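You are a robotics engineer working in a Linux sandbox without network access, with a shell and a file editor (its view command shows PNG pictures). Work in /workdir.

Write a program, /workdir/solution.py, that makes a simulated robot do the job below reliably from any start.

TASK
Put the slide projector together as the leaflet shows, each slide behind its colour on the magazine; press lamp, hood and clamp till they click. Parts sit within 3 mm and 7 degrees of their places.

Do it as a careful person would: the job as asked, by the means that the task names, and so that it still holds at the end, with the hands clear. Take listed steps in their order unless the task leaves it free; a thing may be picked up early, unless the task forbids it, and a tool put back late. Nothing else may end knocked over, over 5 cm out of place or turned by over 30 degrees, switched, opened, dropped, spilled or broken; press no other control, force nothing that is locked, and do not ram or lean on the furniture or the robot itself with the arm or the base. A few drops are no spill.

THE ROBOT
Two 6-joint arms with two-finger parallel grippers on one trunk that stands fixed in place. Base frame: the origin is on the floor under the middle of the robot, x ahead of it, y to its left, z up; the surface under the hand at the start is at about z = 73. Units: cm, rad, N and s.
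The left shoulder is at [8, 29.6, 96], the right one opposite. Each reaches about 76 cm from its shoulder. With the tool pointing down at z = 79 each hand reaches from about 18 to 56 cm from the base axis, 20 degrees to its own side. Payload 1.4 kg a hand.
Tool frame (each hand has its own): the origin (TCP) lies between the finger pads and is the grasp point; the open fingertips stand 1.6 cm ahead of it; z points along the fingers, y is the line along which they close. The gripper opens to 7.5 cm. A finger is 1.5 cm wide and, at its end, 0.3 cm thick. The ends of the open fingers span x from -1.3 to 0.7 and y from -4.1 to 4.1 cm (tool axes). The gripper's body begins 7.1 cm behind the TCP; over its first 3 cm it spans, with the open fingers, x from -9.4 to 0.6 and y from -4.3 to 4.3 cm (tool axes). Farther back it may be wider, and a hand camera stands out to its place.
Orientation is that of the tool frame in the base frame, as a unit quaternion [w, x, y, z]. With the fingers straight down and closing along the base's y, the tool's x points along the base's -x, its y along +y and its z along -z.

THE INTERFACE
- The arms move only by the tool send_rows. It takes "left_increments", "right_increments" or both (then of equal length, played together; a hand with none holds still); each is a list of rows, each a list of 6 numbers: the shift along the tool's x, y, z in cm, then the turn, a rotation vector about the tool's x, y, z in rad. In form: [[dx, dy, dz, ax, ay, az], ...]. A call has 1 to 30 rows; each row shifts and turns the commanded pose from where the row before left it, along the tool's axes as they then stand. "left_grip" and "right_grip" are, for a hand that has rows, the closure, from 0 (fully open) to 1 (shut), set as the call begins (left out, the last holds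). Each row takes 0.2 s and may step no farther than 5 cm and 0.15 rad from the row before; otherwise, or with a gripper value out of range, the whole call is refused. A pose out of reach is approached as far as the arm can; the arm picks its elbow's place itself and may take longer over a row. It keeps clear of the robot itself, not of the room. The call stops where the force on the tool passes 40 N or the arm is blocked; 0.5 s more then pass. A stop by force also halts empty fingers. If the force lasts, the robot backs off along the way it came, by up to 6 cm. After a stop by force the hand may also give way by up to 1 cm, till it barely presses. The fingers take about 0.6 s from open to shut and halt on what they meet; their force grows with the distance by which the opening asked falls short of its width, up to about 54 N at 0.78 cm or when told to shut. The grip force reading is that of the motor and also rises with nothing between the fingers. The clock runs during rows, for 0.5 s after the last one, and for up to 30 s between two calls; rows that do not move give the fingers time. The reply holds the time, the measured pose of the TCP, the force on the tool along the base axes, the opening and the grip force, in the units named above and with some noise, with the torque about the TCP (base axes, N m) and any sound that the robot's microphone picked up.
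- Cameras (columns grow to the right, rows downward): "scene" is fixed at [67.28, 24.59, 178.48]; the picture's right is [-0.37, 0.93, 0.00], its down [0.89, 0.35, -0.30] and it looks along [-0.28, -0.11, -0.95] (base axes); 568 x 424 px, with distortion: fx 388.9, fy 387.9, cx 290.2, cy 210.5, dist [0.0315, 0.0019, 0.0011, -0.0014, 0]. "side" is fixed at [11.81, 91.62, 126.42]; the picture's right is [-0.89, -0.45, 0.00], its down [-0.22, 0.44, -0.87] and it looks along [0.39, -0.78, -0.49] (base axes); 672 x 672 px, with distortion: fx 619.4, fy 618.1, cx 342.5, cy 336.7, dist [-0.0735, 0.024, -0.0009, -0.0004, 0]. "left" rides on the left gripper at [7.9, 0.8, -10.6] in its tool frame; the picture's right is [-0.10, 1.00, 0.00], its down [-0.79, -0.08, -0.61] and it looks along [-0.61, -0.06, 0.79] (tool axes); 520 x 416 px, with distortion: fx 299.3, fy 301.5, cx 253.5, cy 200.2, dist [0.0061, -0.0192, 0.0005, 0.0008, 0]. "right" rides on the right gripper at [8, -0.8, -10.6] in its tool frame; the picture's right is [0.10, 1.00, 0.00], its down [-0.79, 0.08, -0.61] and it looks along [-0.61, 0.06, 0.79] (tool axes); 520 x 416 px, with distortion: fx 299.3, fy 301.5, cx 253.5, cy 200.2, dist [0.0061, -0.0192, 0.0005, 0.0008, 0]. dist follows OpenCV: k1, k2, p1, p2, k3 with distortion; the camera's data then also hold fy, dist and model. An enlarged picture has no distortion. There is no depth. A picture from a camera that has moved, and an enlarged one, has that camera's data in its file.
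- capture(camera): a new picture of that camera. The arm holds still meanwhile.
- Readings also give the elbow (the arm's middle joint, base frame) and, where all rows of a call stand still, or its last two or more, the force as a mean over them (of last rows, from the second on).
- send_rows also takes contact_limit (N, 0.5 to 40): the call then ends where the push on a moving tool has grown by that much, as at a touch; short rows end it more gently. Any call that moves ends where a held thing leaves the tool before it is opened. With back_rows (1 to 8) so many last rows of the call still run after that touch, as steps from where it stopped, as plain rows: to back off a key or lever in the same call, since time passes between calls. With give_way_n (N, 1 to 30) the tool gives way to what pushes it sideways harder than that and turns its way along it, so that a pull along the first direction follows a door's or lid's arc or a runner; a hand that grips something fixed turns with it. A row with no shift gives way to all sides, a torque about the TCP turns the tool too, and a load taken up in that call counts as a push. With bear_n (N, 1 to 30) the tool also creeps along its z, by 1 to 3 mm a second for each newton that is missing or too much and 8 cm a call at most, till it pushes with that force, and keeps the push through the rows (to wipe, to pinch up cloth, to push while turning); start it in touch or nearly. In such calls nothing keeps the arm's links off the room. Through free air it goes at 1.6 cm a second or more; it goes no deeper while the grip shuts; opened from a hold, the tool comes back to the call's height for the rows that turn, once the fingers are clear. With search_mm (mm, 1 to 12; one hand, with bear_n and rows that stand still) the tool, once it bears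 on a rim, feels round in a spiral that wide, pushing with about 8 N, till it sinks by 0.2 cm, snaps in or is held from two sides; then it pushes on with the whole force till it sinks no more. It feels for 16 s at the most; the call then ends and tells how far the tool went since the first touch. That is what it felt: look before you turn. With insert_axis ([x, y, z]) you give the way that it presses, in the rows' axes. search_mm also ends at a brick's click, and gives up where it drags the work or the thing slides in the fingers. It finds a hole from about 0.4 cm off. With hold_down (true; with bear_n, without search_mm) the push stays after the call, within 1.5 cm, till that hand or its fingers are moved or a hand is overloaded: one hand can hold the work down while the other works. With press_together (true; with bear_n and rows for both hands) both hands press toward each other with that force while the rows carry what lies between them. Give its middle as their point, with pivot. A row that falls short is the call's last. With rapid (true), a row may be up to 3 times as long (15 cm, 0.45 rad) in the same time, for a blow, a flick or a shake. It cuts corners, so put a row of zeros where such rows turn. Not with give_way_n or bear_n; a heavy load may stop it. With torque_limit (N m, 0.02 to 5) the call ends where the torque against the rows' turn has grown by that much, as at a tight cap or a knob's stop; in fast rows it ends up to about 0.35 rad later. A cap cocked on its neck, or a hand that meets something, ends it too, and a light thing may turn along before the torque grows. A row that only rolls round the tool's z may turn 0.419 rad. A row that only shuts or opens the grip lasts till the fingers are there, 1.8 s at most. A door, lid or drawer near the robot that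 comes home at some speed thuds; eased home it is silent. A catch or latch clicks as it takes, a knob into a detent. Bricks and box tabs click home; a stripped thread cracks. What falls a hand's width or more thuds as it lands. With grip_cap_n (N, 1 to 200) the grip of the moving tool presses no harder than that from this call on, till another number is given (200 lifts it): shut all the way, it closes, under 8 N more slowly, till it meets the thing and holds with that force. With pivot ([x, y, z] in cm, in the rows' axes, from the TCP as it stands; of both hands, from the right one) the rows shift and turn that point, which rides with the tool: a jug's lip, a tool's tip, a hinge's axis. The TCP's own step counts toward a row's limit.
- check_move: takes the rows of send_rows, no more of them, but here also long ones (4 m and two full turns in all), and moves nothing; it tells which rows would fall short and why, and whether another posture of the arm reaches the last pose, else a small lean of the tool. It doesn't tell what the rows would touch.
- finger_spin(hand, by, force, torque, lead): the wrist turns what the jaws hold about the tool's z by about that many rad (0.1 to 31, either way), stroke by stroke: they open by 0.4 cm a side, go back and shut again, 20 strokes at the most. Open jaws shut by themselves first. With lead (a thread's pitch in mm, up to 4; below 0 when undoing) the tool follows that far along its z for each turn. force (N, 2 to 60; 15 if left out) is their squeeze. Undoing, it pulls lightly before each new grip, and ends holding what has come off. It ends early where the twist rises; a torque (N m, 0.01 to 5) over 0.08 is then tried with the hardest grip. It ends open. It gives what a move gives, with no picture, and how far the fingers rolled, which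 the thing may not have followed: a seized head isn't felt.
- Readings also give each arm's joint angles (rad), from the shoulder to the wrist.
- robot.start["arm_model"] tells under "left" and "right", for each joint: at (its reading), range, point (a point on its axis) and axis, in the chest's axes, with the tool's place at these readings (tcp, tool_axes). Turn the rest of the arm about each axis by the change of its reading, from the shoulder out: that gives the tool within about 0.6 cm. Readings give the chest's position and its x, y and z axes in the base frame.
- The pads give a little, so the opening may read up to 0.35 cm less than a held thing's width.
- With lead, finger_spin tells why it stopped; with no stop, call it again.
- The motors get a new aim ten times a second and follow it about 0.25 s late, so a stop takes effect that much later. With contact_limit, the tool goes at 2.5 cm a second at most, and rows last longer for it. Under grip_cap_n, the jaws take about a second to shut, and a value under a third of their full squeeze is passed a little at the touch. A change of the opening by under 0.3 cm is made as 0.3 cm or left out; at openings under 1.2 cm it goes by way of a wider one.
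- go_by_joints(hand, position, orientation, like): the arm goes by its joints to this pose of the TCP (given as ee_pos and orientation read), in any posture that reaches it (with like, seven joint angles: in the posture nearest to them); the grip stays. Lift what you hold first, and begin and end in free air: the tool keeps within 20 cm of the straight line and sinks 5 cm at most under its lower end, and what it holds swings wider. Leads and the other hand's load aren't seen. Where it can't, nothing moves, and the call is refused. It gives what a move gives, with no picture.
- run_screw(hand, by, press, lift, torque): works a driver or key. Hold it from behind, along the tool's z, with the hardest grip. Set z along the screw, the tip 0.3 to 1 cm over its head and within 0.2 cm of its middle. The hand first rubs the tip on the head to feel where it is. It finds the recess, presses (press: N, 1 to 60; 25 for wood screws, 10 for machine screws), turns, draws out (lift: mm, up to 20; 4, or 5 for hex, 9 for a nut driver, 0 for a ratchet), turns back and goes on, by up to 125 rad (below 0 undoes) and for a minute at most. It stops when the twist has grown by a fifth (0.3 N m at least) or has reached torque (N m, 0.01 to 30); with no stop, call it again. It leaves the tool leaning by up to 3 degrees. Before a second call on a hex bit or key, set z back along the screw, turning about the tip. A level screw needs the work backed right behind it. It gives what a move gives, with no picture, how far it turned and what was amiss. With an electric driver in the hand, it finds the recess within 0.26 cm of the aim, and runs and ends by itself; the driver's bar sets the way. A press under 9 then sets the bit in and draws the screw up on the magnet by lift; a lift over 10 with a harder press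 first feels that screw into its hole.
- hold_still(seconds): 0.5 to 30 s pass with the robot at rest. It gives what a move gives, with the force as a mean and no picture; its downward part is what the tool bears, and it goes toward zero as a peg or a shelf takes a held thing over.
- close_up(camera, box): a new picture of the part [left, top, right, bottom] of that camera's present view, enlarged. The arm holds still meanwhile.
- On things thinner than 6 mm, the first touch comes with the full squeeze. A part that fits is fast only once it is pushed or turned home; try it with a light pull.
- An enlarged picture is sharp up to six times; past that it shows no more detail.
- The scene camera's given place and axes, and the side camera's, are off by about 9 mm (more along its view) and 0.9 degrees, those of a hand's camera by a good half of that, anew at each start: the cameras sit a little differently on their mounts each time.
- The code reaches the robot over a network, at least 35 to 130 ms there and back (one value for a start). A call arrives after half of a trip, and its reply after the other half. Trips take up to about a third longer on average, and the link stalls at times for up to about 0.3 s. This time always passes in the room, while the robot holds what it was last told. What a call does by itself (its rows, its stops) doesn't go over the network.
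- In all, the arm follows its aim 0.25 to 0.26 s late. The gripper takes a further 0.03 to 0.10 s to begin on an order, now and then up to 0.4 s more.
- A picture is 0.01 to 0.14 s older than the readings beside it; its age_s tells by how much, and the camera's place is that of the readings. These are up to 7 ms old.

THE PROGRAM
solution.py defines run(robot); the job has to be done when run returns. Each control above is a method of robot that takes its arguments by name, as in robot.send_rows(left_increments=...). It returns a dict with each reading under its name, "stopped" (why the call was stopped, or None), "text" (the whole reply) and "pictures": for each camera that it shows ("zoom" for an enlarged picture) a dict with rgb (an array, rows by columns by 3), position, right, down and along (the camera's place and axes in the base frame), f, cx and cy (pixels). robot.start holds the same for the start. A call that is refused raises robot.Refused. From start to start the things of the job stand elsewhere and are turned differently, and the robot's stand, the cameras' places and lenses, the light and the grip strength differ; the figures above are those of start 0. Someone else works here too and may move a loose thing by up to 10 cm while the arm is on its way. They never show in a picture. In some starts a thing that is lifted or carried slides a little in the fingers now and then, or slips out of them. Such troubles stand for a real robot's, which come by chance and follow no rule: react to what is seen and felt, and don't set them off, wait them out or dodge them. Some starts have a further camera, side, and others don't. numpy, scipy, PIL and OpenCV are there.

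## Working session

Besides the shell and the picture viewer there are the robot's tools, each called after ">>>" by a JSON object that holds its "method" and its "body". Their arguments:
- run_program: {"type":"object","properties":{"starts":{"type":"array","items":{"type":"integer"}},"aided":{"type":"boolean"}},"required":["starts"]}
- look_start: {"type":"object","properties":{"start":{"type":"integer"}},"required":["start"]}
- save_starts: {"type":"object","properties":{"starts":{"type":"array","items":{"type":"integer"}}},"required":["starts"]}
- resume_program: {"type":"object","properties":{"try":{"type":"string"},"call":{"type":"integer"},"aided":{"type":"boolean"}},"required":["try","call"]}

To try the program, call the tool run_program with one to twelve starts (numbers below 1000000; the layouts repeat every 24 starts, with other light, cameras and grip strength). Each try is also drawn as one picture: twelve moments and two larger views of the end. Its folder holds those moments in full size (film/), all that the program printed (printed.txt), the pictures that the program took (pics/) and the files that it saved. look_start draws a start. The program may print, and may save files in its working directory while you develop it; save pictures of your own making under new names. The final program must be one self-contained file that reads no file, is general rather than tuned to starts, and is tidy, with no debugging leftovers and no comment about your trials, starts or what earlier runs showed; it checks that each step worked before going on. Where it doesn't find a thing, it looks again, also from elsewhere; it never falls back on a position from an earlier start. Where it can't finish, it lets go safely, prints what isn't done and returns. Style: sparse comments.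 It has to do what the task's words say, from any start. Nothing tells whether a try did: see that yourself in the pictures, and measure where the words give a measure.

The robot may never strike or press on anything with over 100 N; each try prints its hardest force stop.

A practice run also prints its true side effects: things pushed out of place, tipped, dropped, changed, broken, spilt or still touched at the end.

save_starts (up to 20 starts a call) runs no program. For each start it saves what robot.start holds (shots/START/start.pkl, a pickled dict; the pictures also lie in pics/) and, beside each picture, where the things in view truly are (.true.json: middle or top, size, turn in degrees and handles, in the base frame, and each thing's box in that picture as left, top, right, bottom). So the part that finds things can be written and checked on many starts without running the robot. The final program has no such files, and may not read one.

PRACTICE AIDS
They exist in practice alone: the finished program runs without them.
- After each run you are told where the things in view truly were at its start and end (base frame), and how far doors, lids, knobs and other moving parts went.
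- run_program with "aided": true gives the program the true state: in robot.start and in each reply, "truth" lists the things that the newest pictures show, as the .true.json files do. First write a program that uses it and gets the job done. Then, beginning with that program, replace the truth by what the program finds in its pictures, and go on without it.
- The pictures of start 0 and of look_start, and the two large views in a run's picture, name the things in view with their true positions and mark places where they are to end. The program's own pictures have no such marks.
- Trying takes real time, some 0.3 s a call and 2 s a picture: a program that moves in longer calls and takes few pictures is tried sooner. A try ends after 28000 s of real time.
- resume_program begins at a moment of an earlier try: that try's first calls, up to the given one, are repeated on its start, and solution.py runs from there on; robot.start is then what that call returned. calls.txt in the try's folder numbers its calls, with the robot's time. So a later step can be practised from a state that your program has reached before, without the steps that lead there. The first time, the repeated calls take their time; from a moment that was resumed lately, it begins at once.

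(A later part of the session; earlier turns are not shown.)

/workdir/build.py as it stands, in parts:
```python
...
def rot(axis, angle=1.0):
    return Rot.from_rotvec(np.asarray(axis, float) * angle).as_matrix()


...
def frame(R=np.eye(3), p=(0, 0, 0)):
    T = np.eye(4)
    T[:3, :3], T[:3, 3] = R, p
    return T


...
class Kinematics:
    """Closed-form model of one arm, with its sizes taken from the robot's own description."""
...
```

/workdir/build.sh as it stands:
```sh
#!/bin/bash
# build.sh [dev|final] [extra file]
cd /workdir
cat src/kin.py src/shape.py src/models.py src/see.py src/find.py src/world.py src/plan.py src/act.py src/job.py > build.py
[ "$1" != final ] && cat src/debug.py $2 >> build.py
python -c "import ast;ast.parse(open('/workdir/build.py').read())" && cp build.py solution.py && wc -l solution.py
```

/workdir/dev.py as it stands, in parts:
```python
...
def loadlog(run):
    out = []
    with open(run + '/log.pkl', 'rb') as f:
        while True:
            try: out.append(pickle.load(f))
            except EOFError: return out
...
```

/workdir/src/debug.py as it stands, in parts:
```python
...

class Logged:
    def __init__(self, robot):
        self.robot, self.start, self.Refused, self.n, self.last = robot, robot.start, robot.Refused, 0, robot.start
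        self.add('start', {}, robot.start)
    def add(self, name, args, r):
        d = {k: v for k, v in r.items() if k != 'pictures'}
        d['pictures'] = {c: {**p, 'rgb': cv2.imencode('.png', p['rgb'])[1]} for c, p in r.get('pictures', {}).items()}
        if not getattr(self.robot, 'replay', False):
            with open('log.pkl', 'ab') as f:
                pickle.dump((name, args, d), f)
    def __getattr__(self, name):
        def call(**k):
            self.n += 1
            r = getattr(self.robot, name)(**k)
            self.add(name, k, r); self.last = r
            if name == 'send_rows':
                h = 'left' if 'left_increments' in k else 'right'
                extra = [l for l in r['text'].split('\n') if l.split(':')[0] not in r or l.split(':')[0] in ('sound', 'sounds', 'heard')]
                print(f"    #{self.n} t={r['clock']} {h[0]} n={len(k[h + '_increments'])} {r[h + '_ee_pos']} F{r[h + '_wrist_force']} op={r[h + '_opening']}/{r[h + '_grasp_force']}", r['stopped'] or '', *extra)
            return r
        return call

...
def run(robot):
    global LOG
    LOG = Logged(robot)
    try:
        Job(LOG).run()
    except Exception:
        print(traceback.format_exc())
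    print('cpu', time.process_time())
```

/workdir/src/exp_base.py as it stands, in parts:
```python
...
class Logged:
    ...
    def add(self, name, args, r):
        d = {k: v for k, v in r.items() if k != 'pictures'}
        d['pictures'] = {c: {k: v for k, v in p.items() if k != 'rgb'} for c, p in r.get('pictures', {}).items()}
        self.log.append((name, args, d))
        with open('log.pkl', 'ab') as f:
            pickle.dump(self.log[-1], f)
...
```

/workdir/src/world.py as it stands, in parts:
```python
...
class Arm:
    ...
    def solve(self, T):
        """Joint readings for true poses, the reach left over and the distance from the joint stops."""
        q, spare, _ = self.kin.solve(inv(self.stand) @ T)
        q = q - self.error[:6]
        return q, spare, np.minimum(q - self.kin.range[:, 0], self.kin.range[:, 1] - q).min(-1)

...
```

>>> {"method": "run_program", "body": {"starts": [2,8], "aided": true}}

```text
start 2: the program ran to its end; ended at 77 s after 36 calls; force stops 0; side effects: none; picture: runs/011_start2/film.png
truly, at the start (base frame, cm): slide projector middle [46.5, -2.1, 77.8], turned -92.0 degrees; lamp mirror middle [33.0, 31.9, 76.3], turned -89.0 degrees; condenser middle [44.6, 26.5, 76.3], turned 40.0 degrees; heat filter middle [33.4, 16.9, 76.3], turned -89.0 degrees; condenser middle [39.4, 22.8, 76.3], turned -172.0 degrees; projection lens middle [53.8, -29.6, 76.3], turned -94.0 degrees; slide magazine middle [43.5, -33.1, 75.1], turned -94.0 degrees; green slide middle [33.6, -32.0, 76.3], turned -94.0 degrees; red slide middle [34.3, -23.0, 76.3], turned -94.0 degrees; white slide middle [32.9, -41.0, 76.3], turned -94.0 degrees; blue slide middle [33.4, -35.0, 76.3], turned -94.0 degrees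; yellow slide middle [33.8, -29.0, 76.3], turned -94.0 degrees; purple slide middle [33.1, -38.0, 76.3], turned -94.0 degrees; orange slide middle [34.1, -26.0, 76.3], turned -94.0 degrees; projector lamp middle [30.0, 4.7, 74.1], turned -95.0 degrees; lamp hood middle [57.6, 25.6, 78.1], turned 0.0 degrees
truly, at the end (base frame, cm): slide projector middle [46.5, -2.1, 77.8], turned -92.0 degrees; lamp mirror middle [33.0, 31.9, 76.3], turned -89.0 degrees; condenser middle [44.6, 26.5, 76.3], turned 40.0 degrees; heat filter middle [33.4, 16.9, 76.3], turned -89.0 degrees; condenser middle [39.4, 22.8, 76.3], turned -172.0 degrees; projection lens middle [53.8, -29.6, 76.3], turned -94.0 degrees; slide magazine middle [43.5, -33.1, 75.1], turned -94.0 degrees; green slide middle [33.6, -32.0, 76.3], turned -94.0 degrees; red slide middle [34.3, -23.0, 76.3], turned -94.0 degrees; white slide middle [32.9, -41.0, 76.3], turned -94.0 degrees; blue slide middle [33.4, -35.0, 76.3], turned -94.0 degrees; yellow slide middle [33.8, -29.0, 76.3], turned -94.0 degrees; purple slide middle [33.1, -38.0, 76.3], turned -94.0 degrees; orange slide middle [34.1, -26.0, 76.3], turned -94.0 degrees; projector lamp middle [30.0, 4.7, 74.1], turned -95.0 degrees; lamp hood middle [57.6, 25.6, 78.1], turned 0.0 degrees
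 d=0.17,1.2;   condenser 0.75/91/c0 d=0.16,0.5;
    #17 t=41.0 l n=18 [12.72, 57.6, 102.75] F[-0.2, -0.1, -0.6] op=7.49/0.1 
    #19 t=46.5 r n=21 [35.93, -8.33, 94.13] F[-1.9, -1.3, -0.3] op=7.49/0.0 
    @20 r   projector 0.56/900/c1 d=0.72,1.6;   optics tr 0.63/158/c3 d=0.26,0.8;   hood 0.77/187/c0 d=0.07,0.2;   lamp 0.72/69/c1 d=0.15,0.6;   condenser 0.79/57/c1 d=0.14,0.3;   condenser 0.80/54/c0 d=0.04,0.3;
    #21 t=50.0 r n=12 [46.96, -16.17, 91.71] F[-2.2, -0.6, 0.1] op=7.49/0.1 
    @22 r   projector 0.65/847/c1 d=0.52,0.6;   optics tr 0.59/190/c1 d=0.10,0.2;   hood 0.73/105/c0 d=0.05,0.0;   condenser 0.79/65/c0 d=0.04,0.3;   condenser 0.78/48/c0 d=0.04,0.1;   lamp 0.66/45/c0 d=0.01,0.1;
    #23 t=55.6 r n=23 [37.67, -23.91, 91.25] F[0.8, 0.2, 0.7] op=7.49/0.1 
    @24 r   slide tra 0.69/554/c2 d=0.52,0.3;   magazine 0.67/705/c5 d=0.20,0.4;   clamp 0.48/68/c16 d=1.10,13.7;
    #25 t=59.8 r n=16 [12.88, -55.75, 102.12] F[0.7, -1.3, 1.9] op=7.49/0.0 
== lamp (call 25)
  approach
  plan lamp R g=201 w=2.2 cost=1.75 tilts 30>60  1.1s
    #26 t=67.6 r n=30 [36.4, -3.66, 81.94] F[0.3, 1.7, -0.2] op=3.99/0.0 
    #27 t=69.1 r n=6 [29.86, 3.27, 80.27] F[1.8, 0.8, 0.5] op=3.99/0.1 
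    @28 r  *lamp 0.69/148/c0 d=0.29,0.7
  plan lamp R g=136 w=2.2 cost=1.87 tilts 31>60  1.1s
  pick
    #29 t=71.3 r n=5 [29.82, 3.28, 80.23] F[0.2, 0.5, 0.6] op=3.12/0.1 
    @30 r  *lamp 0.71/131/c1 d=0.03,0.6
    #31 t=72.4 r n=4 [29.82, 3.28, 80.23] F[0.4, 0.4, 0.1] op=3.12/0.0 
    #32 t=73.2 r n=4 [29.82, 3.28, 80.23] F[-0.1, -0.5, 0.9] op=3.12/0.0 
    #33 t=74.0 r n=7 [29.83, 3.34, 80.27] F[-1.1, -1.1, 0.2] op=3.12/0.1 
    #34 t=74.8 r n=6 [29.83, 3.34, 80.27] F[-0.3, -0.7, 0.8] op=3.12/0.1 
    #35 t=75.7 r n=6 [29.84, 3.33, 80.09] F[0.5, -0.3, 0.9] op=3.12/0.0 
    #36 t=76.5 r n=5 [29.83, 3.33, 80.1] F[-0.1, -1.0, 0.1] op=3.12/0.0 
Traceback (most recent call last):
  File "solution.py", line 1871, in run
    Job(LOG).run()
    ~~~~~~~~~~~~^^
  File "solution.py", line 1796, in run
    self.fit_part(name, seat)
    ~~~~~~~~~~~~~^^^^^^^^^^^^
  File "solution.py", line 1836, in wrapper
    out = plain(self, *a, **k)
  File "solution.py", line 1772, in fit_part
    self.pick(thing, move)
    ~~~~~~~~~^^^^^^^^^^^^^
  File "solution.py", line 1836, in wrapper
    out = plain(self, *a, **k)
  File "solution.py", line 1658, in pick
    raise Trouble(f'the fingers met something at the {thing.name}')
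<run_path>.Trouble: the fingers met something at the lamp

cpu 18.333616448

start 8: the program ran to its end; ended at 118 s after 86 calls; force stops 0; side effects: proj lamp is still touched; picture: runs/011_start8/film.png
truly, at the start (base frame, cm): slide projector middle [47.2, -3.9, 77.8], turned -93.0 degrees; lamp mirror middle [34.1, 33.7, 76.3], turned -89.0 degrees; condenser middle [33.1, 28.8, 76.3], turned 153.0 degrees; heat filter middle [34.3, 18.7, 76.3], turned -89.0 degrees; condenser middle [42.8, 26.6, 76.3], turned -166.0 degrees; projection lens middle [63.3, -22.3, 75.2], turned -88.0 degrees; slide magazine middle [45.0, -32.3, 75.1], turned -88.0 degrees; green slide middle [35.0, -32.3, 76.3], turned -88.0 degrees; red slide middle [34.7, -23.3, 76.3], turned -88.0 degrees; white slide middle [35.3, -41.3, 76.3], turned -88.0 degrees; blue slide middle [35.1, -35.3, 76.3], turned -88.0 degrees; yellow slide middle [34.9, -29.3, 76.3], turned -88.0 degrees; purple slide middle [35.2, -38.3, 76.3], turned -88.0 degrees; orange slide middle [34.8, -26.3, 76.3], turned -88.0 degrees; projector lamp middle [36.3, 13.7, 74.4], turned 19.0 degrees; lamp hood middle [58.2, 27.0, 78.1], turned 156.0 degrees
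truly, at the end (base frame, cm): slide projector middle [47.2, -3.9, 77.8], turned -93.0 degrees; lamp mirror middle [34.1, 33.7, 76.3], turned -89.0 degrees; condenser middle [33.1, 28.8, 76.3], turned 153.0 degrees; heat filter middle [34.3, 18.7, 76.3], turned -89.0 degrees; condenser middle [42.8, 26.6, 76.3], turned -166.0 degrees; projection lens middle [63.3, -22.3, 75.2], turned -88.0 degrees; slide magazine middle [45.0, -32.3, 75.1], turned -88.0 degrees; green slide middle [35.0, -32.3, 76.3], turned -88.0 degrees; red slide middle [34.7, -23.3, 76.3], turned -88.0 degrees; white slide middle [35.3, -41.3, 76.3], turned -88.0 degrees; blue slide middle [35.1, -35.3, 76.3], turned -88.0 degrees; yellow slide middle [34.9, -29.3, 76.3], turned -88.0 degrees; purple slide middle [35.2, -38.3, 76.3], turned -88.0 degrees; orange slide middle [34.8, -26.3, 76.3], turned -88.0 degrees; projector lamp middle [51.6, 4.0, 80.5], turned -85.0 degrees; lamp hood middle [58.2, 27.0, 78.1], turned 156.0 degrees
/828/c0 d=0.02,0.0;   optics tr 0.48/99/c0 d=0.01,0.0;  *lamp 0.66/117/c1 d=0.03,0.1
    #67 t=104.4 l n=1 [51.91, 4.44, 81.58] F[-0.9, 0.2, -0.2] op=2.08/30.9 
    #68 t=105.1 l n=1 [51.94, 4.38, 81.59] F[1.9, 0.0, -0.3] op=2.08/31.2 
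    #69 t=106.3 l n=2 [51.85, 4.39, 80.81] F[-1.0, -0.1, 0.8] op=2.08/31.2 
    #70 t=107.2 l n=2 [51.89, 4.42, 80.77] F[-1.3, 2.5, 2.0] op=2.08/31.1 
    #71 t=108.2 l n=2 [51.73, 4.63, 80.93] F[1.8, -0.7, -0.2] op=2.08/30.3 
    #72 t=109.0 l n=1 [51.54, 4.71, 81.12] F[-0.7, -0.5, -0.2] op=2.08/30.9 
    #73 t=109.7 l n=1 [51.92, 4.64, 81.51] F[-0.3, 0.1, -0.8] op=2.08/31.0 
    @74 l   projector 0.67/516/c1 d=0.07,0.0;   lens 0.73/63/c1 d=0.05,0.1;  *lamp 0.66/119/c1 d=0.01,0.1
    @75 r   projector 0.54/830/c0 d=0.02,0.0;   optics tr 0.50/97/c0 d=0.01,0.0;  *lamp 0.66/121/c1 d=0.04,0.1
    #76 t=110.9 l n=1 [52.07, 4.62, 81.62] F[-0.5, 0.0, -0.8] op=2.08/31.0 
    #77 t=111.7 l n=1 [52.16, 4.59, 81.7] F[0.3, -0.5, 0.2] op=2.08/31.3 
    #78 t=112.6 l n=2 [52.12, 4.6, 80.97] F[0.1, 0.3, 0.0] op=2.08/31.4 
    #79 t=113.6 l n=2 [52.05, 4.61, 80.78] F[-3.6, 1.4, 2.6] op=2.08/31.9 
    #80 t=114.5 l n=2 [51.91, 4.67, 80.7] F[-0.8, 0.4, -1.2] op=2.08/31.0 
    #81 t=115.5 l n=2 [51.93, 4.62, 81.54] F[1.6, 0.0, -0.2] op=2.08/31.7 
    @82 l   projector 0.67/526/c1 d=0.08,0.1;   lens 0.71/64/c0 d=0.03,0.1;  *lamp 0.66/119/c1 d=0.01,0.1
    @83 r   projector 0.54/824/c0 d=0.02,0.0;   optics tr 0.49/99/c0 d=0.01,0.0;  *lamp 0.65/117/c1 d=0.02,0.1
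    #84 t=116.7 l n=1 [51.71, 4.76, 81.32] F[-1.5, 0.0, -0.5] op=2.08/30.8 
    #85 t=117.5 l n=1 [51.83, 4.73, 81.39] F[-0.9, -0.5, -0.5] op=2.08/30.8 
    #86 t=118.4 l n=2 [51.95, 4.69, 81.13] F[-0.1, -0.7, 0.0] op=2.08/30.5 
Traceback (most recent call last):
  File "solution.py", line 1871, in run
    Job(LOG).run()
    ~~~~~~~~~~~~^^
  File "solution.py", line 1796, in run
    self.fit_part(name, seat)
    ~~~~~~~~~~~~~^^^^^^^^^^^^
  File "solution.py", line 1836, in wrapper
    out = plain(self, *a, **k)
  File "solution.py", line 1777, in fit_part
    self.set_in(arm, thing, pose, holder, seat.stops if final else (1.0,), 0.7 if seat.catch else 0.3)
    ~~~~~~~~~~~^^^^^^^^^^^^^^^^^^^^^^^^^^^^^^^^^^^^^^^^^^^^^^^^^^^^^^^^^^^^^^^^^^^^^^^^^^^^^^^^^^^^^^^
  File "solution.py", line 1836, in wrapper
    out = plain(self, *a, **k)
  File "solution.py", line 1713, in set_in
    raise Trouble(f'the {thing.name} does not go in')
<run_path>.Trouble: the lamp does not go in

cpu 25.621991476
```

```bash
cd /workdir && cut -c1-190 runs/011_start8/printed.txt | head -110; ls runs/011_start8
```

```text
    #1 t=3.5 l n=14 [13.17, 55.87, 102.03] F[0.1, -1.3, -1.6] op=7.52/0.1 
    #2 t=7.2 r n=16 [13.1, -55.79, 101.94] F[-0.1, 1.0, 0.0] op=7.52/0.1 
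    #13 t=29.7 l n=23 [36.33, 4.01, 92.15] F[-0.9, 0.1, -1.3] op=7.52/0.1 
    @14 l   projector 0.55/900/c2 d=1.08,4.4;   slide tra 0.51/201/c10 d=0.87,1.6;   magazine 0.63/316/c9 d=1.06,0.3;   lens 0.68/95/c4 d=0.46,0.1;
    #15 t=32.6 l n=10 [44.02, 9.86, 91.95] F[-1.9, 1.1, 0.5] op=7.52/0.1 
    @16 l   projector 0.55/900/c2 d=0.51,0.6;   slide tra 0.58/251/c7 d=0.35,0.4;   magazine 0.61/177/c11 d=0.74,0.7;   lens 0.66/48/c0 d=0.04,0.7;   clamp 0.70/42/c0 d=0.26,0.8;
    #17 t=37.5 l n=20 [35.44, 18.51, 90.39] F[-0.1, 0.7, -0.6] op=7.52/0.0 
    @18 l   optics tr 0.71/405/c3 d=0.77,0.4;   hood 0.71/279/c1 d=0.08,0.4;   condenser 0.73/108/c1 d=0.09,0.6;   condenser 0.73/84/c1 d=0.05,1.0;   lamp 0.58/76/c2 d=0.69,6.3;
    #19 t=41.9 l n=18 [13.75, 57.75, 101.99] F[0.6, -1.2, 0.3] op=7.52/0.0 
    #21 t=47.2 r n=21 [37.8, -9.49, 94.69] F[0.3, -0.7, -0.4] op=7.52/0.1 
    @22 r   projector 0.50/900/c0 d=1.12,1.3;   optics tr 0.49/134/c1 d=0.26,0.5;   slide tra 0.55/125/c5 d=0.45,0.5;   hood 0.73/68/c0 d=0.08,0.2;   lens!! 0.45/64/c4 d=0.00,0.0;
    #23 t=50.8 r n=13 [46.97, -17.89, 91.62] F[-1.5, 0.0, -0.6] op=7.52/0.0 
    @24 r   projector 0.55/900/c1 d=0.27,0.6;   optics tr 0.48/213/c4 d=0.30,0.5;   hood 0.64/142/c1 d=0.06,0.1;   condenser 0.58/46/c0 d=0.06,0.1;   condenser 0.63/41/c0 d=0.03,0.1;   lamp 
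    #25 t=56.2 r n=23 [38.16, -23.48, 90.56] F[0.3, -0.1, -0.1] op=7.52/0.0 
    @26 r   slide tra 0.64/551/c3 d=0.37,0.6;   magazine 0.60/736/c3 d=0.25,0.2;   lens 0.61/79/c0 d=0.06,0.3;   clamp 0.57/80/c2 d=0.10,1.0;
    #27 t=60.2 r n=16 [12.97, -54.83, 102.45] F[-0.2, 0.9, -1.1] op=7.52/0.1 
== lamp (call 27)
  approach
  plan lamp L g=138 w=2.2 cost=1.52 tilts 31>67  1.2s
    #28 t=67.4 l n=27 [35.48, 11.34, 80.16] F[0.1, -0.6, -0.5] op=4.0/0.2 
    @29 l   optics tr 0.69/310/c3 d=0.75,0.7;   projector 0.64/54/c4 d=0.40,0.6;  *lamp 0.71/169/c0 d=0.05,0.7
  plan lamp L g=138 w=2.2 cost=1.12 tilts 31>67  1.1s
  pick
    #30 t=70.2 l n=4 [35.94, 12.32, 77.91] F[-0.4, 0.8, 0.5] op=3.12/0.1 
    @31 l   optics tr 0.68/219/c1 d=0.10,0.2;   projector 0.61/58/c1 d=0.03,0.1;  *lamp 0.74/160/c1 d=0.04,0.1
    #32 t=71.1 l n=1 [36.11, 12.47, 77.45] F[0.3, -0.2, 1.2] op=3.12/0.0 
    #33 t=71.9 l n=1 [36.23, 12.73, 77.28] F[-0.6, 1.5, -0.3] op=3.12/0.1 
    #34 t=72.8 l n=2 [36.16, 12.89, 75.85] F[0.9, -1.0, -0.8] op=3.12/0.2 
    #35 t=73.6 l n=1 [36.28, 12.92, 75.33] F[0.4, -0.1, 0.4] op=3.12/0.2 
    #36 t=74.3 l n=1 [36.17, 13.22, 75.28] F[-0.3, 0.4, 0.6] op=3.12/0.0 
    #37 t=75.1 l n=1 [36.26, 13.08, 75.22] F[-0.7, 0.4, 0.6] op=3.12/0.0 
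    #38 t=76.5 l n=2 [36.35, 13.1, 75.25] F[-0.8, -1.1, 1.5] op=2.08/30.8 
    #39 t=77.6 l n=3 [36.3, 13.18, 77.17] F[0.4, -0.7, -0.6] op=2.08/31.3 
    #40 t=78.4 l n=1 [36.3, 13.18, 77.16] F[-1.0, 0.2, -0.4] op=2.08/31.3 
  set_in
    #41 t=82.8 l n=19 [51.88, 4.85, 84.67] F[-0.8, -0.8, -0.1] op=2.08/31.6 
  post_witness
    #42 t=87.2 r n=19 [27.6, -12.82, 103.1] F[0.6, 0.6, 0.5] op=7.52/0.1 
    @43 l   projector 0.62/683/c2 d=0.39,0.2;   slide tra 0.46/163/c1 d=0.12,0.2;   lens 0.75/110/c1 d=0.13,0.8;   magazine 0.57/48/c0 d=0.01,0.1;  *lamp 0.68/118/c1 d=0.14,0.8
    @44 r   projector 0.55/900/c1 d=0.58,0.5;   optics tr 0.58/140/c0 d=0.03,0.1;   hood 0.72/100/c1 d=0.06,0.4;  *lamp 0.66/117/c8 d=0.30,2.0
    #45 t=89.3 l n=4 [52.11, 4.59, 82.52] F[-0.2, -0.1, 1.0] op=2.08/30.8 
    #46 t=90.3 l n=2 [51.88, 4.68, 81.5] F[-0.4, 0.9, 0.4] op=2.08/30.4 
    @47 l   projector 0.65/531/c2 d=0.16,0.2;   lens 0.72/58/c0 d=0.06,0.1;  *lamp 0.68/116/c0 d=0.01,0.2
    @48 r   projector 0.54/821/c0 d=0.04,0.0;   optics tr 0.48/98/c0 d=0.01,0.1;  *lamp 0.64/117/c1 d=0.04,0.2
    #49 t=91.6 l n=1 [51.71, 4.58, 80.97] F[-1.1, -0.2, 0.9] op=2.08/31.2 
    #50 t=92.4 l n=1 [51.95, 4.55, 81.24] F[-3.4, 0.3, 1.0] op=2.08/31.2 
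    #51 t=93.6 l n=2 [51.93, 4.4, 81.01] F[0.2, 0.4, 0.3] op=2.08/31.2 
    #52 t=94.5 l n=2 [51.88, 4.48, 80.71] F[-1.0, 1.7, 1.2] op=2.08/31.1 
    #53 t=95.5 l n=2 [51.76, 4.52, 80.73] F[1.6, -0.5, 0.2] op=2.08/31.2 
    #54 t=96.3 l n=1 [51.27, 4.67, 81.34] F[-0.5, -0.5, -0.3] op=2.08/31.1 
    #55 t=97.0 l n=1 [51.93, 4.51, 81.81] F[-1.6, 0.4, -0.4] op=2.08/31.1 
    @56 l   projector 0.65/551/c1 d=0.08,0.1;   lens 0.74/79/c0 d=0.03,0.3;  *lamp 0.70/121/c1 d=0.01,0.2
    @57 r   projector 0.53/839/c0 d=0.02,0.0;   optics tr 0.49/103/c1 d=0.02,0.0;  *lamp 0.64/117/c1 d=0.04,0.1
    #58 t=98.2 l n=1 [52.07, 4.48, 81.79] F[-1.3, 0.6, 0.7] op=2.08/31.0 
    #59 t=99.0 l n=1 [51.7, 4.54, 80.99] F[1.4, -0.4, -1.2] op=2.08/31.2 
    #60 t=99.8 l n=1 [51.98, 4.58, 80.82] F[0.6, -0.1, -0.4] op=2.08/30.8 
    #61 t=100.7 l n=2 [51.99, 4.59, 80.75] F[-1.2, -0.6, 1.5] op=2.08/31.0 
    #62 t=101.7 l n=2 [51.75, 4.69, 80.9] F[-0.4, -0.6, -1.3] op=2.08/31.4 
    #63 t=102.4 l n=1 [51.6, 4.61, 81.34] F[-3.2, 1.0, -0.8] op=2.08/31.4 
    #64 t=103.2 l n=1 [51.99, 4.59, 81.53] F[0.9, 0.2, -0.2] op=2.08/31.4 
    @65 l   projector 0.66/521/c0 d=0.04,0.2;   lens 0.71/65/c0 d=0.03,0.1;  *lamp 0.66/118/c1 d=0.02,0.1
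    @66 r   projector 0.53/828/c0 d=0.02,0.0;   optics tr 0.48/99/c0 d=0.01,0.0;  *lamp 0.66/117/c1 d=0.03,0.1
    #67 t=104.4 l n=1 [51.91, 4.44, 81.58] F[-0.9, 0.2, -0.2] op=2.08/30.9 
    #68 t=105.1 l n=1 [51.94, 4.38, 81.59] F[1.9, 0.0, -0.3] op=2.08/31.2 
    #69 t=106.3 l n=2 [51.85, 4.39, 80.81] F[-1.0, -0.1, 0.8] op=2.08/31.2 
    #70 t=107.2 l n=2 [51.89, 4.42, 80.77] F[-1.3, 2.5, 2.0] op=2.08/31.1 
    #71 t=108.2 l n=2 [51.73, 4.63, 80.93] F[1.8, -0.7, -0.2] op=2.08/30.3 
    #72 t=109.0 l n=1 [51.54, 4.71, 81.12] F[-0.7, -0.5, -0.2] op=2.08/30.9 
    #73 t=109.7 l n=1 [51.92, 4.64, 81.51] F[-0.3, 0.1, -0.8] op=2.08/31.0 
    @74 l   projector 0.67/516/c1 d=0.07,0.0;   lens 0.73/63/c1 d=0.05,0.1;  *lamp 0.66/119/c1 d=0.01,0.1
    @75 r   projector 0.54/830/c0 d=0.02,0.0;   optics tr 0.50/97/c0 d=0.01,0.0;  *lamp 0.66/121/c1 d=0.04,0.1
    #76 t=110.9 l n=1 [52.07, 4.62, 81.62] F[-0.5, 0.0, -0.8] op=2.08/31.0 
    #77 t=111.7 l n=1 [52.16, 4.59, 81.7] F[0.3, -0.5, 0.2] op=2.08/31.3 
    #78 t=112.6 l n=2 [52.12, 4.6, 80.97] F[0.1, 0.3, 0.0] op=2.08/31.4 
    #79 t=113.6 l n=2 [52.05, 4.61, 80.78] F[-3.6, 1.4, 2.6] op=2.08/31.9 
    #80 t=114.5 l n=2 [51.91, 4.67, 80.7] F[-0.8, 0.4, -1.2] op=2.08/31.0 
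    #81 t=115.5 l n=2 [51.93, 4.62, 81.54] F[1.6, 0.0, -0.2] op=2.08/31.7 
    @82 l   projector 0.67/526/c1 d=0.08,0.1;   lens 0.71/64/c0 d=0.03,0.1;  *lamp 0.66/119/c1 d=0.01,0.1
    @83 r   projector 0.54/824/c0 d=0.02,0.0;   optics tr 0.49/99/c0 d=0.01,0.0;  *lamp 0.65/117/c1 d=0.02,0.1
    #84 t=116.7 l n=1 [51.71, 4.76, 81.32] F[-1.5, 0.0, -0.5] op=2.08/30.8 
    #85 t=117.5 l n=1 [51.83, 4.73, 81.39] F[-0.9, -0.5, -0.5] op=2.08/30.8 
    #86 t=118.4 l n=2 [51.95, 4.69, 81.13] F[-0.1, -0.7, 0.0] op=2.08/30.5 
Traceback (most recent call last):
  File "solution.py", line 1871, in run
    Job(LOG).run()
    ~~~~~~~~~~~~^^
  File "solution.py", line 1796, in run
    self.fit_part(name, seat)
    ~~~~~~~~~~~~~^^^^^^^^^^^^
  File "solution.py", line 1836, in wrapper
    out = plain(self, *a, **k)
  File "solution.py", line 1777, in fit_part
    self.set_in(arm, thing, pose, holder, seat.stops if final else (1.0,), 0.7 if seat.catch else 0.3)
    ~~~~~~~~~~~^^^^^^^^^^^^^^^^^^^^^^^^^^^^^^^^^^^^^^^^^^^^^^^^^^^^^^^^^^^^^^^^^^^^^^^^^^^^^^^^^^^^^^^
  File "solution.py", line 1836, in wrapper
    out = plain(self, *a, **k)
  File "solution.py", line 1713, in set_in
    raise Trouble(f'the {thing.name} does not go in')
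<run_path>.Trouble: the lamp does not go in

cpu 25.621991476
calls.txt
film
film.png
pics
printed.txt
solution.py
views.pkl
```

```bash
cd /workdir && python - <<'E'
s=open('src/debug.py').read()
s=s.replace("{c: {**p, 'rgb': cv2.imencode('.png', p['rgb'])[1]} for c, p in r.get('pictures', {}).items()}","{c: {k: v for k, v in p.items() if k != 'rgb'} for c, p in r.get('pictures', {}).items()}")
s=s.replace("extra = [l for l in r['text'].split('\\n') if l.split(':')[0] not in r or l.split(':')[0] in ('sound', 'sounds', 'heard')]","extra = [l[:230] for l in r['text'].split('\\n') if not l.startswith(('left_', 'right_', 'clock', 'chest', 'left joints allow', 'right joints allow'))]")
s=s.replace("    print('cpu', time.process_time())","    print('cpu', time.process_time())\n    OUT.close()\n    _print(*TAIL[-4:], sep='\\n')")
s=s.replace("class Logged:","""_print, OUT, TAIL = print, open('trace.txt', 'w'), []
def print(*a, **k):
    _print(*a, **k, file=OUT, flush=True)
    text = ' '.join(map(str, a))
    if not text.startswith(' ') and text: TAIL.append(text[-200:].replace('\\n', ' | '))

class Logged:""")
open('src/debug.py','w').write(s)
E
./build.sh; ls runs/011_start8/pics | wc -l; du -sh runs/011_start8; df -h /workdir | tail -1
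```

```text
1882 solution.py
70
14M	runs/011_start8
/dev/vda        252G  2.2G   80G   3% /
```

>>> {"method": "run_program", "body": {"starts": [2,8]}}

```text
start 2: the program ran to its end; ended at 67 s after 27 calls; force stops 0; side effects: none; picture: runs/012_start2/film.png
truly, at the start (base frame, cm): slide projector middle [46.5, -2.1, 77.8], turned -92.0 degrees; lamp mirror middle [33.0, 31.9, 76.3], turned -89.0 degrees; condenser middle [44.6, 26.5, 76.3], turned 40.0 degrees; heat filter middle [33.4, 16.9, 76.3], turned -89.0 degrees; condenser middle [39.4, 22.8, 76.3], turned -172.0 degrees; projection lens middle [53.8, -29.6, 76.3], turned -94.0 degrees; slide magazine middle [43.5, -33.1, 75.1], turned -94.0 degrees; green slide middle [33.6, -32.0, 76.3], turned -94.0 degrees; red slide middle [34.3, -23.0, 76.3], turned -94.0 degrees; white slide middle [32.9, -41.0, 76.3], turned -94.0 degrees; blue slide middle [33.4, -35.0, 76.3], turned -94.0 degrees; yellow slide middle [33.8, -29.0, 76.3], turned -94.0 degrees; purple slide middle [33.1, -38.0, 76.3], turned -94.0 degrees; orange slide middle [34.1, -26.0, 76.3], turned -94.0 degrees; projector lamp middle [30.0, 4.7, 74.1], turned -95.0 degrees; lamp hood middle [57.6, 25.6, 78.1], turned 0.0 degrees
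truly, at the end (base frame, cm): slide projector middle [46.5, -2.1, 77.8], turned -92.0 degrees; lamp mirror middle [33.0, 31.9, 76.3], turned -89.0 degrees; condenser middle [44.6, 26.5, 76.3], turned 40.0 degrees; heat filter middle [33.4, 16.9, 76.3], turned -89.0 degrees; condenser middle [39.4, 22.8, 76.3], turned -172.0 degrees; projection lens middle [53.8, -29.6, 76.3], turned -94.0 degrees; slide magazine middle [43.5, -33.1, 75.1], turned -94.0 degrees; green slide middle [33.6, -32.0, 76.3], turned -94.0 degrees; red slide middle [34.3, -23.0, 76.3], turned -94.0 degrees; white slide middle [32.9, -41.0, 76.3], turned -94.0 degrees; blue slide middle [33.4, -35.0, 76.3], turned -94.0 degrees; yellow slide middle [33.8, -29.0, 76.3], turned -94.0 degrees; purple slide middle [33.1, -38.0, 76.3], turned -94.0 degrees; orange slide middle [34.1, -26.0, 76.3], turned -94.0 degrees; projector lamp middle [30.0, 4.7, 74.1], turned -95.0 degrees; lamp hood middle [57.6, 25.6, 78.1], turned 0.0 degrees
== lamp (call 25)
y", line 1842, in wrapper |     out = plain(self, *a, **k) |   File "solution.py", line 1635, in approach |     raise Trouble(f'no way to take the {thing.name}') | <run_path>.Trouble: no way to take the lamp | 
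cpu 18.532007096

start 8: the program ran to its end; ended at 172 s after 133 calls; force stops 0; side effects: proj reflector is still touched; picture: runs/012_start8/film.png
truly, at the start (base frame, cm): slide projector middle [47.2, -3.9, 77.8], turned -93.0 degrees; lamp mirror middle [34.1, 33.7, 76.3], turned -89.0 degrees; condenser middle [33.1, 28.8, 76.3], turned 153.0 degrees; heat filter middle [34.3, 18.7, 76.3], turned -89.0 degrees; condenser middle [42.8, 26.6, 76.3], turned -166.0 degrees; projection lens middle [63.3, -22.3, 75.2], turned -88.0 degrees; slide magazine middle [45.0, -32.3, 75.1], turned -88.0 degrees; green slide middle [35.0, -32.3, 76.3], turned -88.0 degrees; red slide middle [34.7, -23.3, 76.3], turned -88.0 degrees; white slide middle [35.3, -41.3, 76.3], turned -88.0 degrees; blue slide middle [35.1, -35.3, 76.3], turned -88.0 degrees; yellow slide middle [34.9, -29.3, 76.3], turned -88.0 degrees; purple slide middle [35.2, -38.3, 76.3], turned -88.0 degrees; orange slide middle [34.8, -26.3, 76.3], turned -88.0 degrees; projector lamp middle [36.3, 13.7, 74.4], turned 19.0 degrees; lamp hood middle [58.2, 27.0, 78.1], turned 156.0 degrees
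truly, at the end (base frame, cm): slide projector middle [47.2, -3.9, 77.8], turned -93.0 degrees; lamp mirror middle [51.7, 7.0, 80.4], turned -92.0 degrees; condenser middle [33.1, 28.8, 76.3], turned 153.0 degrees; heat filter middle [34.3, 18.7, 76.3], turned -89.0 degrees; condenser middle [42.8, 26.6, 76.3], turned -166.0 degrees; projection lens middle [63.3, -22.3, 75.2], turned -88.0 degrees; slide magazine middle [45.0, -32.3, 75.1], turned -88.0 degrees; green slide middle [35.0, -32.3, 76.3], turned -88.0 degrees; red slide middle [34.7, -23.3, 76.3], turned -88.0 degrees; white slide middle [35.3, -41.3, 76.3], turned -88.0 degrees; blue slide middle [35.1, -35.3, 76.3], turned -88.0 degrees; yellow slide middle [34.9, -29.3, 76.3], turned -88.0 degrees; purple slide middle [35.2, -38.3, 76.3], turned -88.0 degrees; orange slide middle [34.8, -26.3, 76.3], turned -88.0 degrees; projector lamp middle [51.6, 4.0, 79.1], turned -75.0 degrees; lamp hood middle [58.2, 27.0, 78.1], turned 156.0 degrees
lamp misfit (np.float64(0.21895885346089575), np.float64(0.018900464582799932)) [-8.    3.83  3.27] 0
== mirror (call 75)
y", line 1842, in wrapper |     out = plain(self, *a, **k) |   File "solution.py", line 1713, in set_in |     raise Trouble(f'the {thing.name} does not go in') | <run_path>.Trouble: the mirror does not go in | 
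cpu 27.734527233
```

```bash
cd /workdir && ls runs/012_start8; cat > t9.py <<'E'
from dev import *
L=loadlog(sys.argv[1]); r0=L[0][2]; h=sys.argv[2]
K=Kinematics(r0['arm_model'][h],np.array(r0['chest position']))
def tp(r): q=r[h+'_orientation']; return frame(Rot.from_quat([q[1],q[2],q[3],q[0]]).as_matrix(),r[h+'_ee_pos'])
C=tp(r0); qp=K.solve(C)[0]; mp=qp
for i,(n,a,r) in enumerate(L):
    if n!='send_rows' or h+'_increments' not in a: continue
    for row in a[h+'_increments']: C=C@frame(rot(row[3:]),row[:3])
    q=K.solve(C)[0]; m=np.array(r[h+'_joint angles'])[[0,1,3,4,5,6]]; M=tp(r)
    f=lambda v:' '.join(f'{x:5.0f}' for x in v*1000)
    print(f'{i:3d} n={len(a[h+"_increments"]):2d} dcmd',f(q-qp),'| dmeas',f(m-mp),'| lag',f(q-m),'| pos',(C[:3,3]-M[:3,3]).round(2),r['stopped'] or '')
    qp,mp=q,m
E
python t9.py runs/012_start8 left | head -75; grep -n "sound\|click\|short\|reach" runs/012_start8/trace.txt | head
```

```text
calls.txt
film
film.png
pics
printed.txt
solution.py
trace.txt
views.pklTraceback (most recent call last):
  File "/workdir/t9.py", line 2, in <module>
    L=loadlog(sys.argv[1]); r0=L[0][2]; h=sys.argv[2]
  File "/workdir/dev.py", line 13, in loadlog
    with open(run + '/log.pkl', 'rb') as f:
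         ~~~~^^^^^^^^^^^^^^^^^^^^^^^^
FileNotFoundError: [Errno 2] No such file or directory: 'runs/012_start8/log.pkl'
```

```bash
cd /workdir && sed -i "s/if not getattr(self.robot, 'replay', False):/if type(self.robot).__name__ != 'Replay':/" src/debug.py && ./build.sh && grep -v "^    @" runs/012_start8/trace.txt | sed -n 25,100p | cut -c1-250
```

```text
1882 solution.py
    #39 t=75.8 l n=3 [36.22, 13.05, 77.27] F[-0.2, 1.0, 0.5] op=2.08/31.5 
    #40 t=76.5 l n=1 [36.24, 13.08, 77.28] F[0.0, 0.1, -0.7] op=2.08/31.2 
  set_in
    #41 t=81.0 l n=19 [51.8, 4.83, 84.45] F[-1.1, 0.3, -0.1] op=2.08/31.1 
  post_witness
    #42 t=85.4 r n=19 [27.49, -12.75, 103.43] F[0.8, -0.6, 0.5] op=7.52/0.2 
    #45 t=87.3 l n=3 [52.19, 4.7, 82.5] F[-0.6, -0.1, 0.6] op=2.08/31.0 
    #46 t=88.3 l n=2 [51.9, 4.73, 81.57] F[-0.3, -0.4, -0.5] op=2.08/30.9 
    #49 t=89.5 l n=1 [51.74, 4.76, 80.92] F[-3.0, -0.3, 0.2] op=2.08/31.4 
    #50 t=90.3 l n=1 [51.89, 4.62, 81.09] F[0.2, 0.2, -0.1] op=2.08/31.7 
    #51 t=91.0 l n=1 [51.99, 4.58, 81.07] F[0.8, 0.3, 0.8] op=2.08/31.2 
    #52 t=92.0 l n=2 [51.86, 4.68, 80.08] F[1.0, 1.1, -0.2] op=2.08/31.2 
    #53 t=92.9 l n=2 [51.79, 4.62, 79.72] F[0.8, 0.1, 1.5] op=2.08/31.0 
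  let_go
    #54 t=93.9 l n=2 [51.57, 4.64, 79.45] F[-0.1, 0.3, -0.1] op=2.8/0.0 
    #55 t=96.1 l n=8 [51.68, 7.34, 86.07] F[-2.5, -0.4, 0.0] op=2.8/0.1 
  press
    #56 t=99.6 l n=14 [51.63, 3.98, 86.1] F[0.4, -0.3, 1.1] op=3.12/0.0 
    #58 t=101.4 l n=2 [51.47, 3.88, 84.22] F[3.0, -1.6, -0.9] op=0.0/40.6 
    #59 t=102.2 l n=1 [51.57, 4.03, 83.82] F[-2.4, 1.5, -0.7] op=0.0/41.0 
    #60 t=103.0 l n=1 [51.52, 3.94, 83.76] F[-2.3, 1.3, -0.3] op=0.0/40.8 
    #61 t=103.8 l n=1 [51.5, 3.82, 84.21] F[-0.4, 1.2, -0.4] op=0.0/40.5 
    #62 t=105.1 l n=3 [51.57, 3.71, 83.84] F[3.3, -2.6, -0.2] op=0.0/41.1 
    #63 t=106.5 l n=3 [51.89, 3.65, 83.7] F[1.1, -0.8, 3.4] op=0.0/40.5 
    #64 t=107.6 l n=3 [52.03, 3.58, 83.64] F[-0.5, -0.6, 3.3] op=0.0/41.0 
    #65 t=108.8 l n=3 [52.0, 3.57, 83.62] F[1.9, -1.6, 4.8] op=0.0/40.6 
    #66 t=110.0 l n=3 [51.99, 3.53, 83.51] F[-0.8, -1.0, 7.2] op=0.0/40.6 
    #67 t=111.1 l n=3 [51.95, 3.54, 83.47] F[-0.9, -1.9, 8.4] op=0.0/41.0 
    #68 t=112.3 l n=3 [51.94, 3.55, 83.46] F[-1.7, -0.2, 10.2] op=0.0/40.1 
    #69 t=113.4 l n=3 [51.91, 3.59, 83.41] F[-1.4, -2.0, 11.3] op=0.0/40.9 
    #70 t=114.6 l n=3 [51.87, 3.57, 83.34] F[-2.6, -0.4, 12.7] op=0.0/40.4 
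    #71 t=115.7 l n=3 [51.84, 3.61, 83.28] F[-4.2, -0.4, 16.0] op=0.0/40.4 
    #72 t=117.5 l n=6 [50.29, 5.26, 85.59] F[-2.2, 2.8, -0.6] op=0.0/40.9 
    #73 t=118.6 l n=3 [51.52, 3.97, 86.53] F[-2.4, 1.9, -1.0] op=3.0/0.0 
lamp misfit (np.float64(0.21895885346089575), np.float64(0.018900464582799932)) [-8.    3.83  3.27] 0
== mirror (call 75)
  approach
  plan mirror L g=414 w=0.6 cost=0.44 tilts 23>22  0.6s
    #76 t=124.8 l n=22 [32.42, 33.59, 83.17] F[0.2, 0.5, -0.8] op=4.0/0.1 
  plan mirror L g=414 w=0.6 cost=0.04 tilts 23>22  0.6s
  pick
    #78 t=126.9 l n=3 [33.15, 33.72, 80.93] F[0.2, 0.3, 0.8] op=1.52/0.1 
    #80 t=127.9 l n=1 [33.22, 33.72, 80.23] F[0.5, -0.3, 1.1] op=1.52/0.1 
    #81 t=128.9 l n=2 [33.49, 33.72, 78.92] F[0.6, 0.3, 0.6] op=1.52/0.0 
    #82 t=129.6 l n=1 [33.48, 33.72, 78.31] F[-0.7, -0.4, 0.3] op=1.52/0.1 
    #83 t=130.4 l n=1 [33.51, 33.69, 78.26] F[-0.6, -0.5, -0.6] op=1.52/0.0 
    #84 t=131.2 l n=1 [33.49, 33.62, 78.29] F[-0.5, 1.0, -0.8] op=1.52/0.2 
    #85 t=133.0 l n=2 [33.57, 33.66, 78.35] F[-0.2, 0.7, 0.5] op=0.52/32.8 
    #86 t=134.2 l n=3 [33.29, 33.67, 80.29] F[0.1, 0.9, -1.3] op=0.52/32.5 
    #87 t=135.1 l n=2 [33.26, 33.66, 81.8] F[0.2, -0.8, -0.7] op=0.52/32.2 
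  set_in
    #88 t=138.8 l n=15 [51.52, 7.14, 86.8] F[-2.0, 1.4, -0.3] op=0.52/32.6 
  post_witness
    #89 t=140.8 r n=7 [33.75, -16.31, 104.31] F[-0.7, -0.2, -0.2] op=7.52/0.1 
    #92 t=142.5 l n=3 [51.27, 6.96, 84.96] F[0.4, -0.2, 0.2] op=0.52/32.5 
    #93 t=143.5 l n=2 [51.05, 7.08, 83.96] F[-0.4, 0.1, -0.5] op=0.52/32.4 
    #94 t=144.2 l n=1 [51.07, 7.0, 83.81] F[-0.1, 0.8, -0.7] op=0.52/32.6 
    #97 t=145.6 l n=1 [51.21, 7.01, 84.06] F[-2.0, 0.6, -0.4] op=0.52/32.4 
    #98 t=146.3 l n=1 [51.12, 7.12, 83.57] F[1.4, -0.4, -0.3] op=0.52/32.3 
    #99 t=147.3 l n=2 [51.29, 6.96, 83.55] F[-0.9, 0.7, 0.1] op=0.52/32.2 
    #100 t=148.2 l n=2 [50.99, 7.19, 83.69] F[1.3, -1.6, -1.1] op=0.52/32.5 
    #101 t=149.0 l n=1 [51.18, 6.99, 84.21] F[0.2, -0.3, 0.4] op=0.52/32.3 
    #102 t=149.8 l n=1 [51.19, 7.11, 84.24] F[0.0, -1.2, -0.7] op=0.52/32.5 
    #105 t=151.1 l n=1 [51.22, 6.98, 84.24] F[0.6, 0.1, 1.3] op=0.52/32.6 
    #106 t=151.8 l n=1 [51.17, 7.08, 84.0] F[-0.4, 0.3, 0.1] op=0.52/32.8 
    #107 t=152.8 l n=2 [51.37, 7.05, 83.43] F[1.5, -1.7, 0.1] op=0.52/32.4 
    #108 t=153.9 l n=3 [51.24, 7.01, 83.29] F[-1.4, 0.8, 5.1] op=0.52/33.0 
    #109 t=154.9 l n=2 [51.22, 7.13, 83.27] F[-2.3, 1.9, -0.5] op=0.52/32.0 
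    #110 t=155.8 l n=2 [50.9, 7.22, 83.58] F[0.5, -0.6, 0.3] op=0.52/32.7 
    #111 t=156.6 l n=1 [51.22, 7.07, 84.18] F[3.1, -2.1, -0.1] op=0.52/32.7 
    #114 t=158.0 l n=1 [51.14, 6.95, 84.02] F[-2.4, 1.9, -0.7] op=0.52/32.5 
    #115 t=158.7 l n=1 [51.2, 6.98, 83.93] F[-2.4, 0.7, -0.4] op=0.52/32.3 
    #116 t=159.7 l n=2 [51.23, 6.83, 83.73] F[1.0, -0.7, 0.1] op=0.52/32.8 
    #117 t=160.6 l n=2 [51.0, 7.05, 84.12] F[-0.1, 1.2, -0.5] op=0.52/32.8 
    #118 t=161.4 l n=1 [51.25, 7.01, 84.51] F[-1.6, 1.8, -1.0] op=0.52/32.4 
    #119 t=162.1 l n=1 [51.2, 7.12, 83.99] F[2.5, -1.1, -0.2] op=0.52/33.3 
```

>>> {"method": "run_program", "body": {"starts": [8]}}

```text
start 8: the program ran to its end; ended at 174 s after 133 calls; force stops 0; side effects: proj reflector is still touched; picture: runs/013_start8/film.png
truly, at the start (base frame, cm): slide projector middle [47.2, -3.9, 77.8], turned -93.0 degrees; lamp mirror middle [34.1, 33.7, 76.3], turned -89.0 degrees; condenser middle [33.1, 28.8, 76.3], turned 153.0 degrees; heat filter middle [34.3, 18.7, 76.3], turned -89.0 degrees; condenser middle [42.8, 26.6, 76.3], turned -166.0 degrees; projection lens middle [63.3, -22.3, 75.2], turned -88.0 degrees; slide magazine middle [45.0, -32.3, 75.1], turned -88.0 degrees; green slide middle [35.0, -32.3, 76.3], turned -88.0 degrees; red slide middle [34.7, -23.3, 76.3], turned -88.0 degrees; white slide middle [35.3, -41.3, 76.3], turned -88.0 degrees; blue slide middle [35.1, -35.3, 76.3], turned -88.0 degrees; yellow slide middle [34.9, -29.3, 76.3], turned -88.0 degrees; purple slide middle [35.2, -38.3, 76.3], turned -88.0 degrees; orange slide middle [34.8, -26.3, 76.3], turned -88.0 degrees; projector lamp middle [36.3, 13.7, 74.4], turned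 19.0 degrees; lamp hood middle [58.2, 27.0, 78.1], turned 156.0 degrees
truly, at the end (base frame, cm): slide projector middle [47.2, -3.9, 77.8], turned -93.0 degrees; lamp mirror middle [51.8, 6.9, 81.5], turned -93.0 degrees; condenser middle [33.1, 28.8, 76.3], turned 153.0 degrees; heat filter middle [34.3, 18.7, 76.3], turned -89.0 degrees; condenser middle [42.8, 26.6, 76.3], turned -166.0 degrees; projection lens middle [63.3, -22.3, 75.2], turned -88.0 degrees; slide magazine middle [45.0, -32.3, 75.1], turned -88.0 degrees; green slide middle [35.0, -32.3, 76.3], turned -88.0 degrees; red slide middle [34.7, -23.3, 76.3], turned -88.0 degrees; white slide middle [35.3, -41.3, 76.3], turned -88.0 degrees; blue slide middle [35.1, -35.3, 76.3], turned -88.0 degrees; yellow slide middle [34.9, -29.3, 76.3], turned -88.0 degrees; purple slide middle [35.2, -38.3, 76.3], turned -88.0 degrees; orange slide middle [34.8, -26.3, 76.3], turned -88.0 degrees; projector lamp middle [51.5, 4.0, 79.1], turned -76.0 degrees; lamp hood middle [58.2, 27.0, 78.1], turned 156.0 degrees
lamp misfit (np.float64(0.17361391278486468), np.float64(0.021597897606512786)) [-7.97  3.88  3.23] 0
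== mirror (call 76)
y", line 1842, in wrapper |     out = plain(self, *a, **k) |   File "solution.py", line 1713, in set_in |     raise Trouble(f'the {thing.name} does not go in') | <run_path>.Trouble: the mirror does not go in | 
cpu 29.485269833
```

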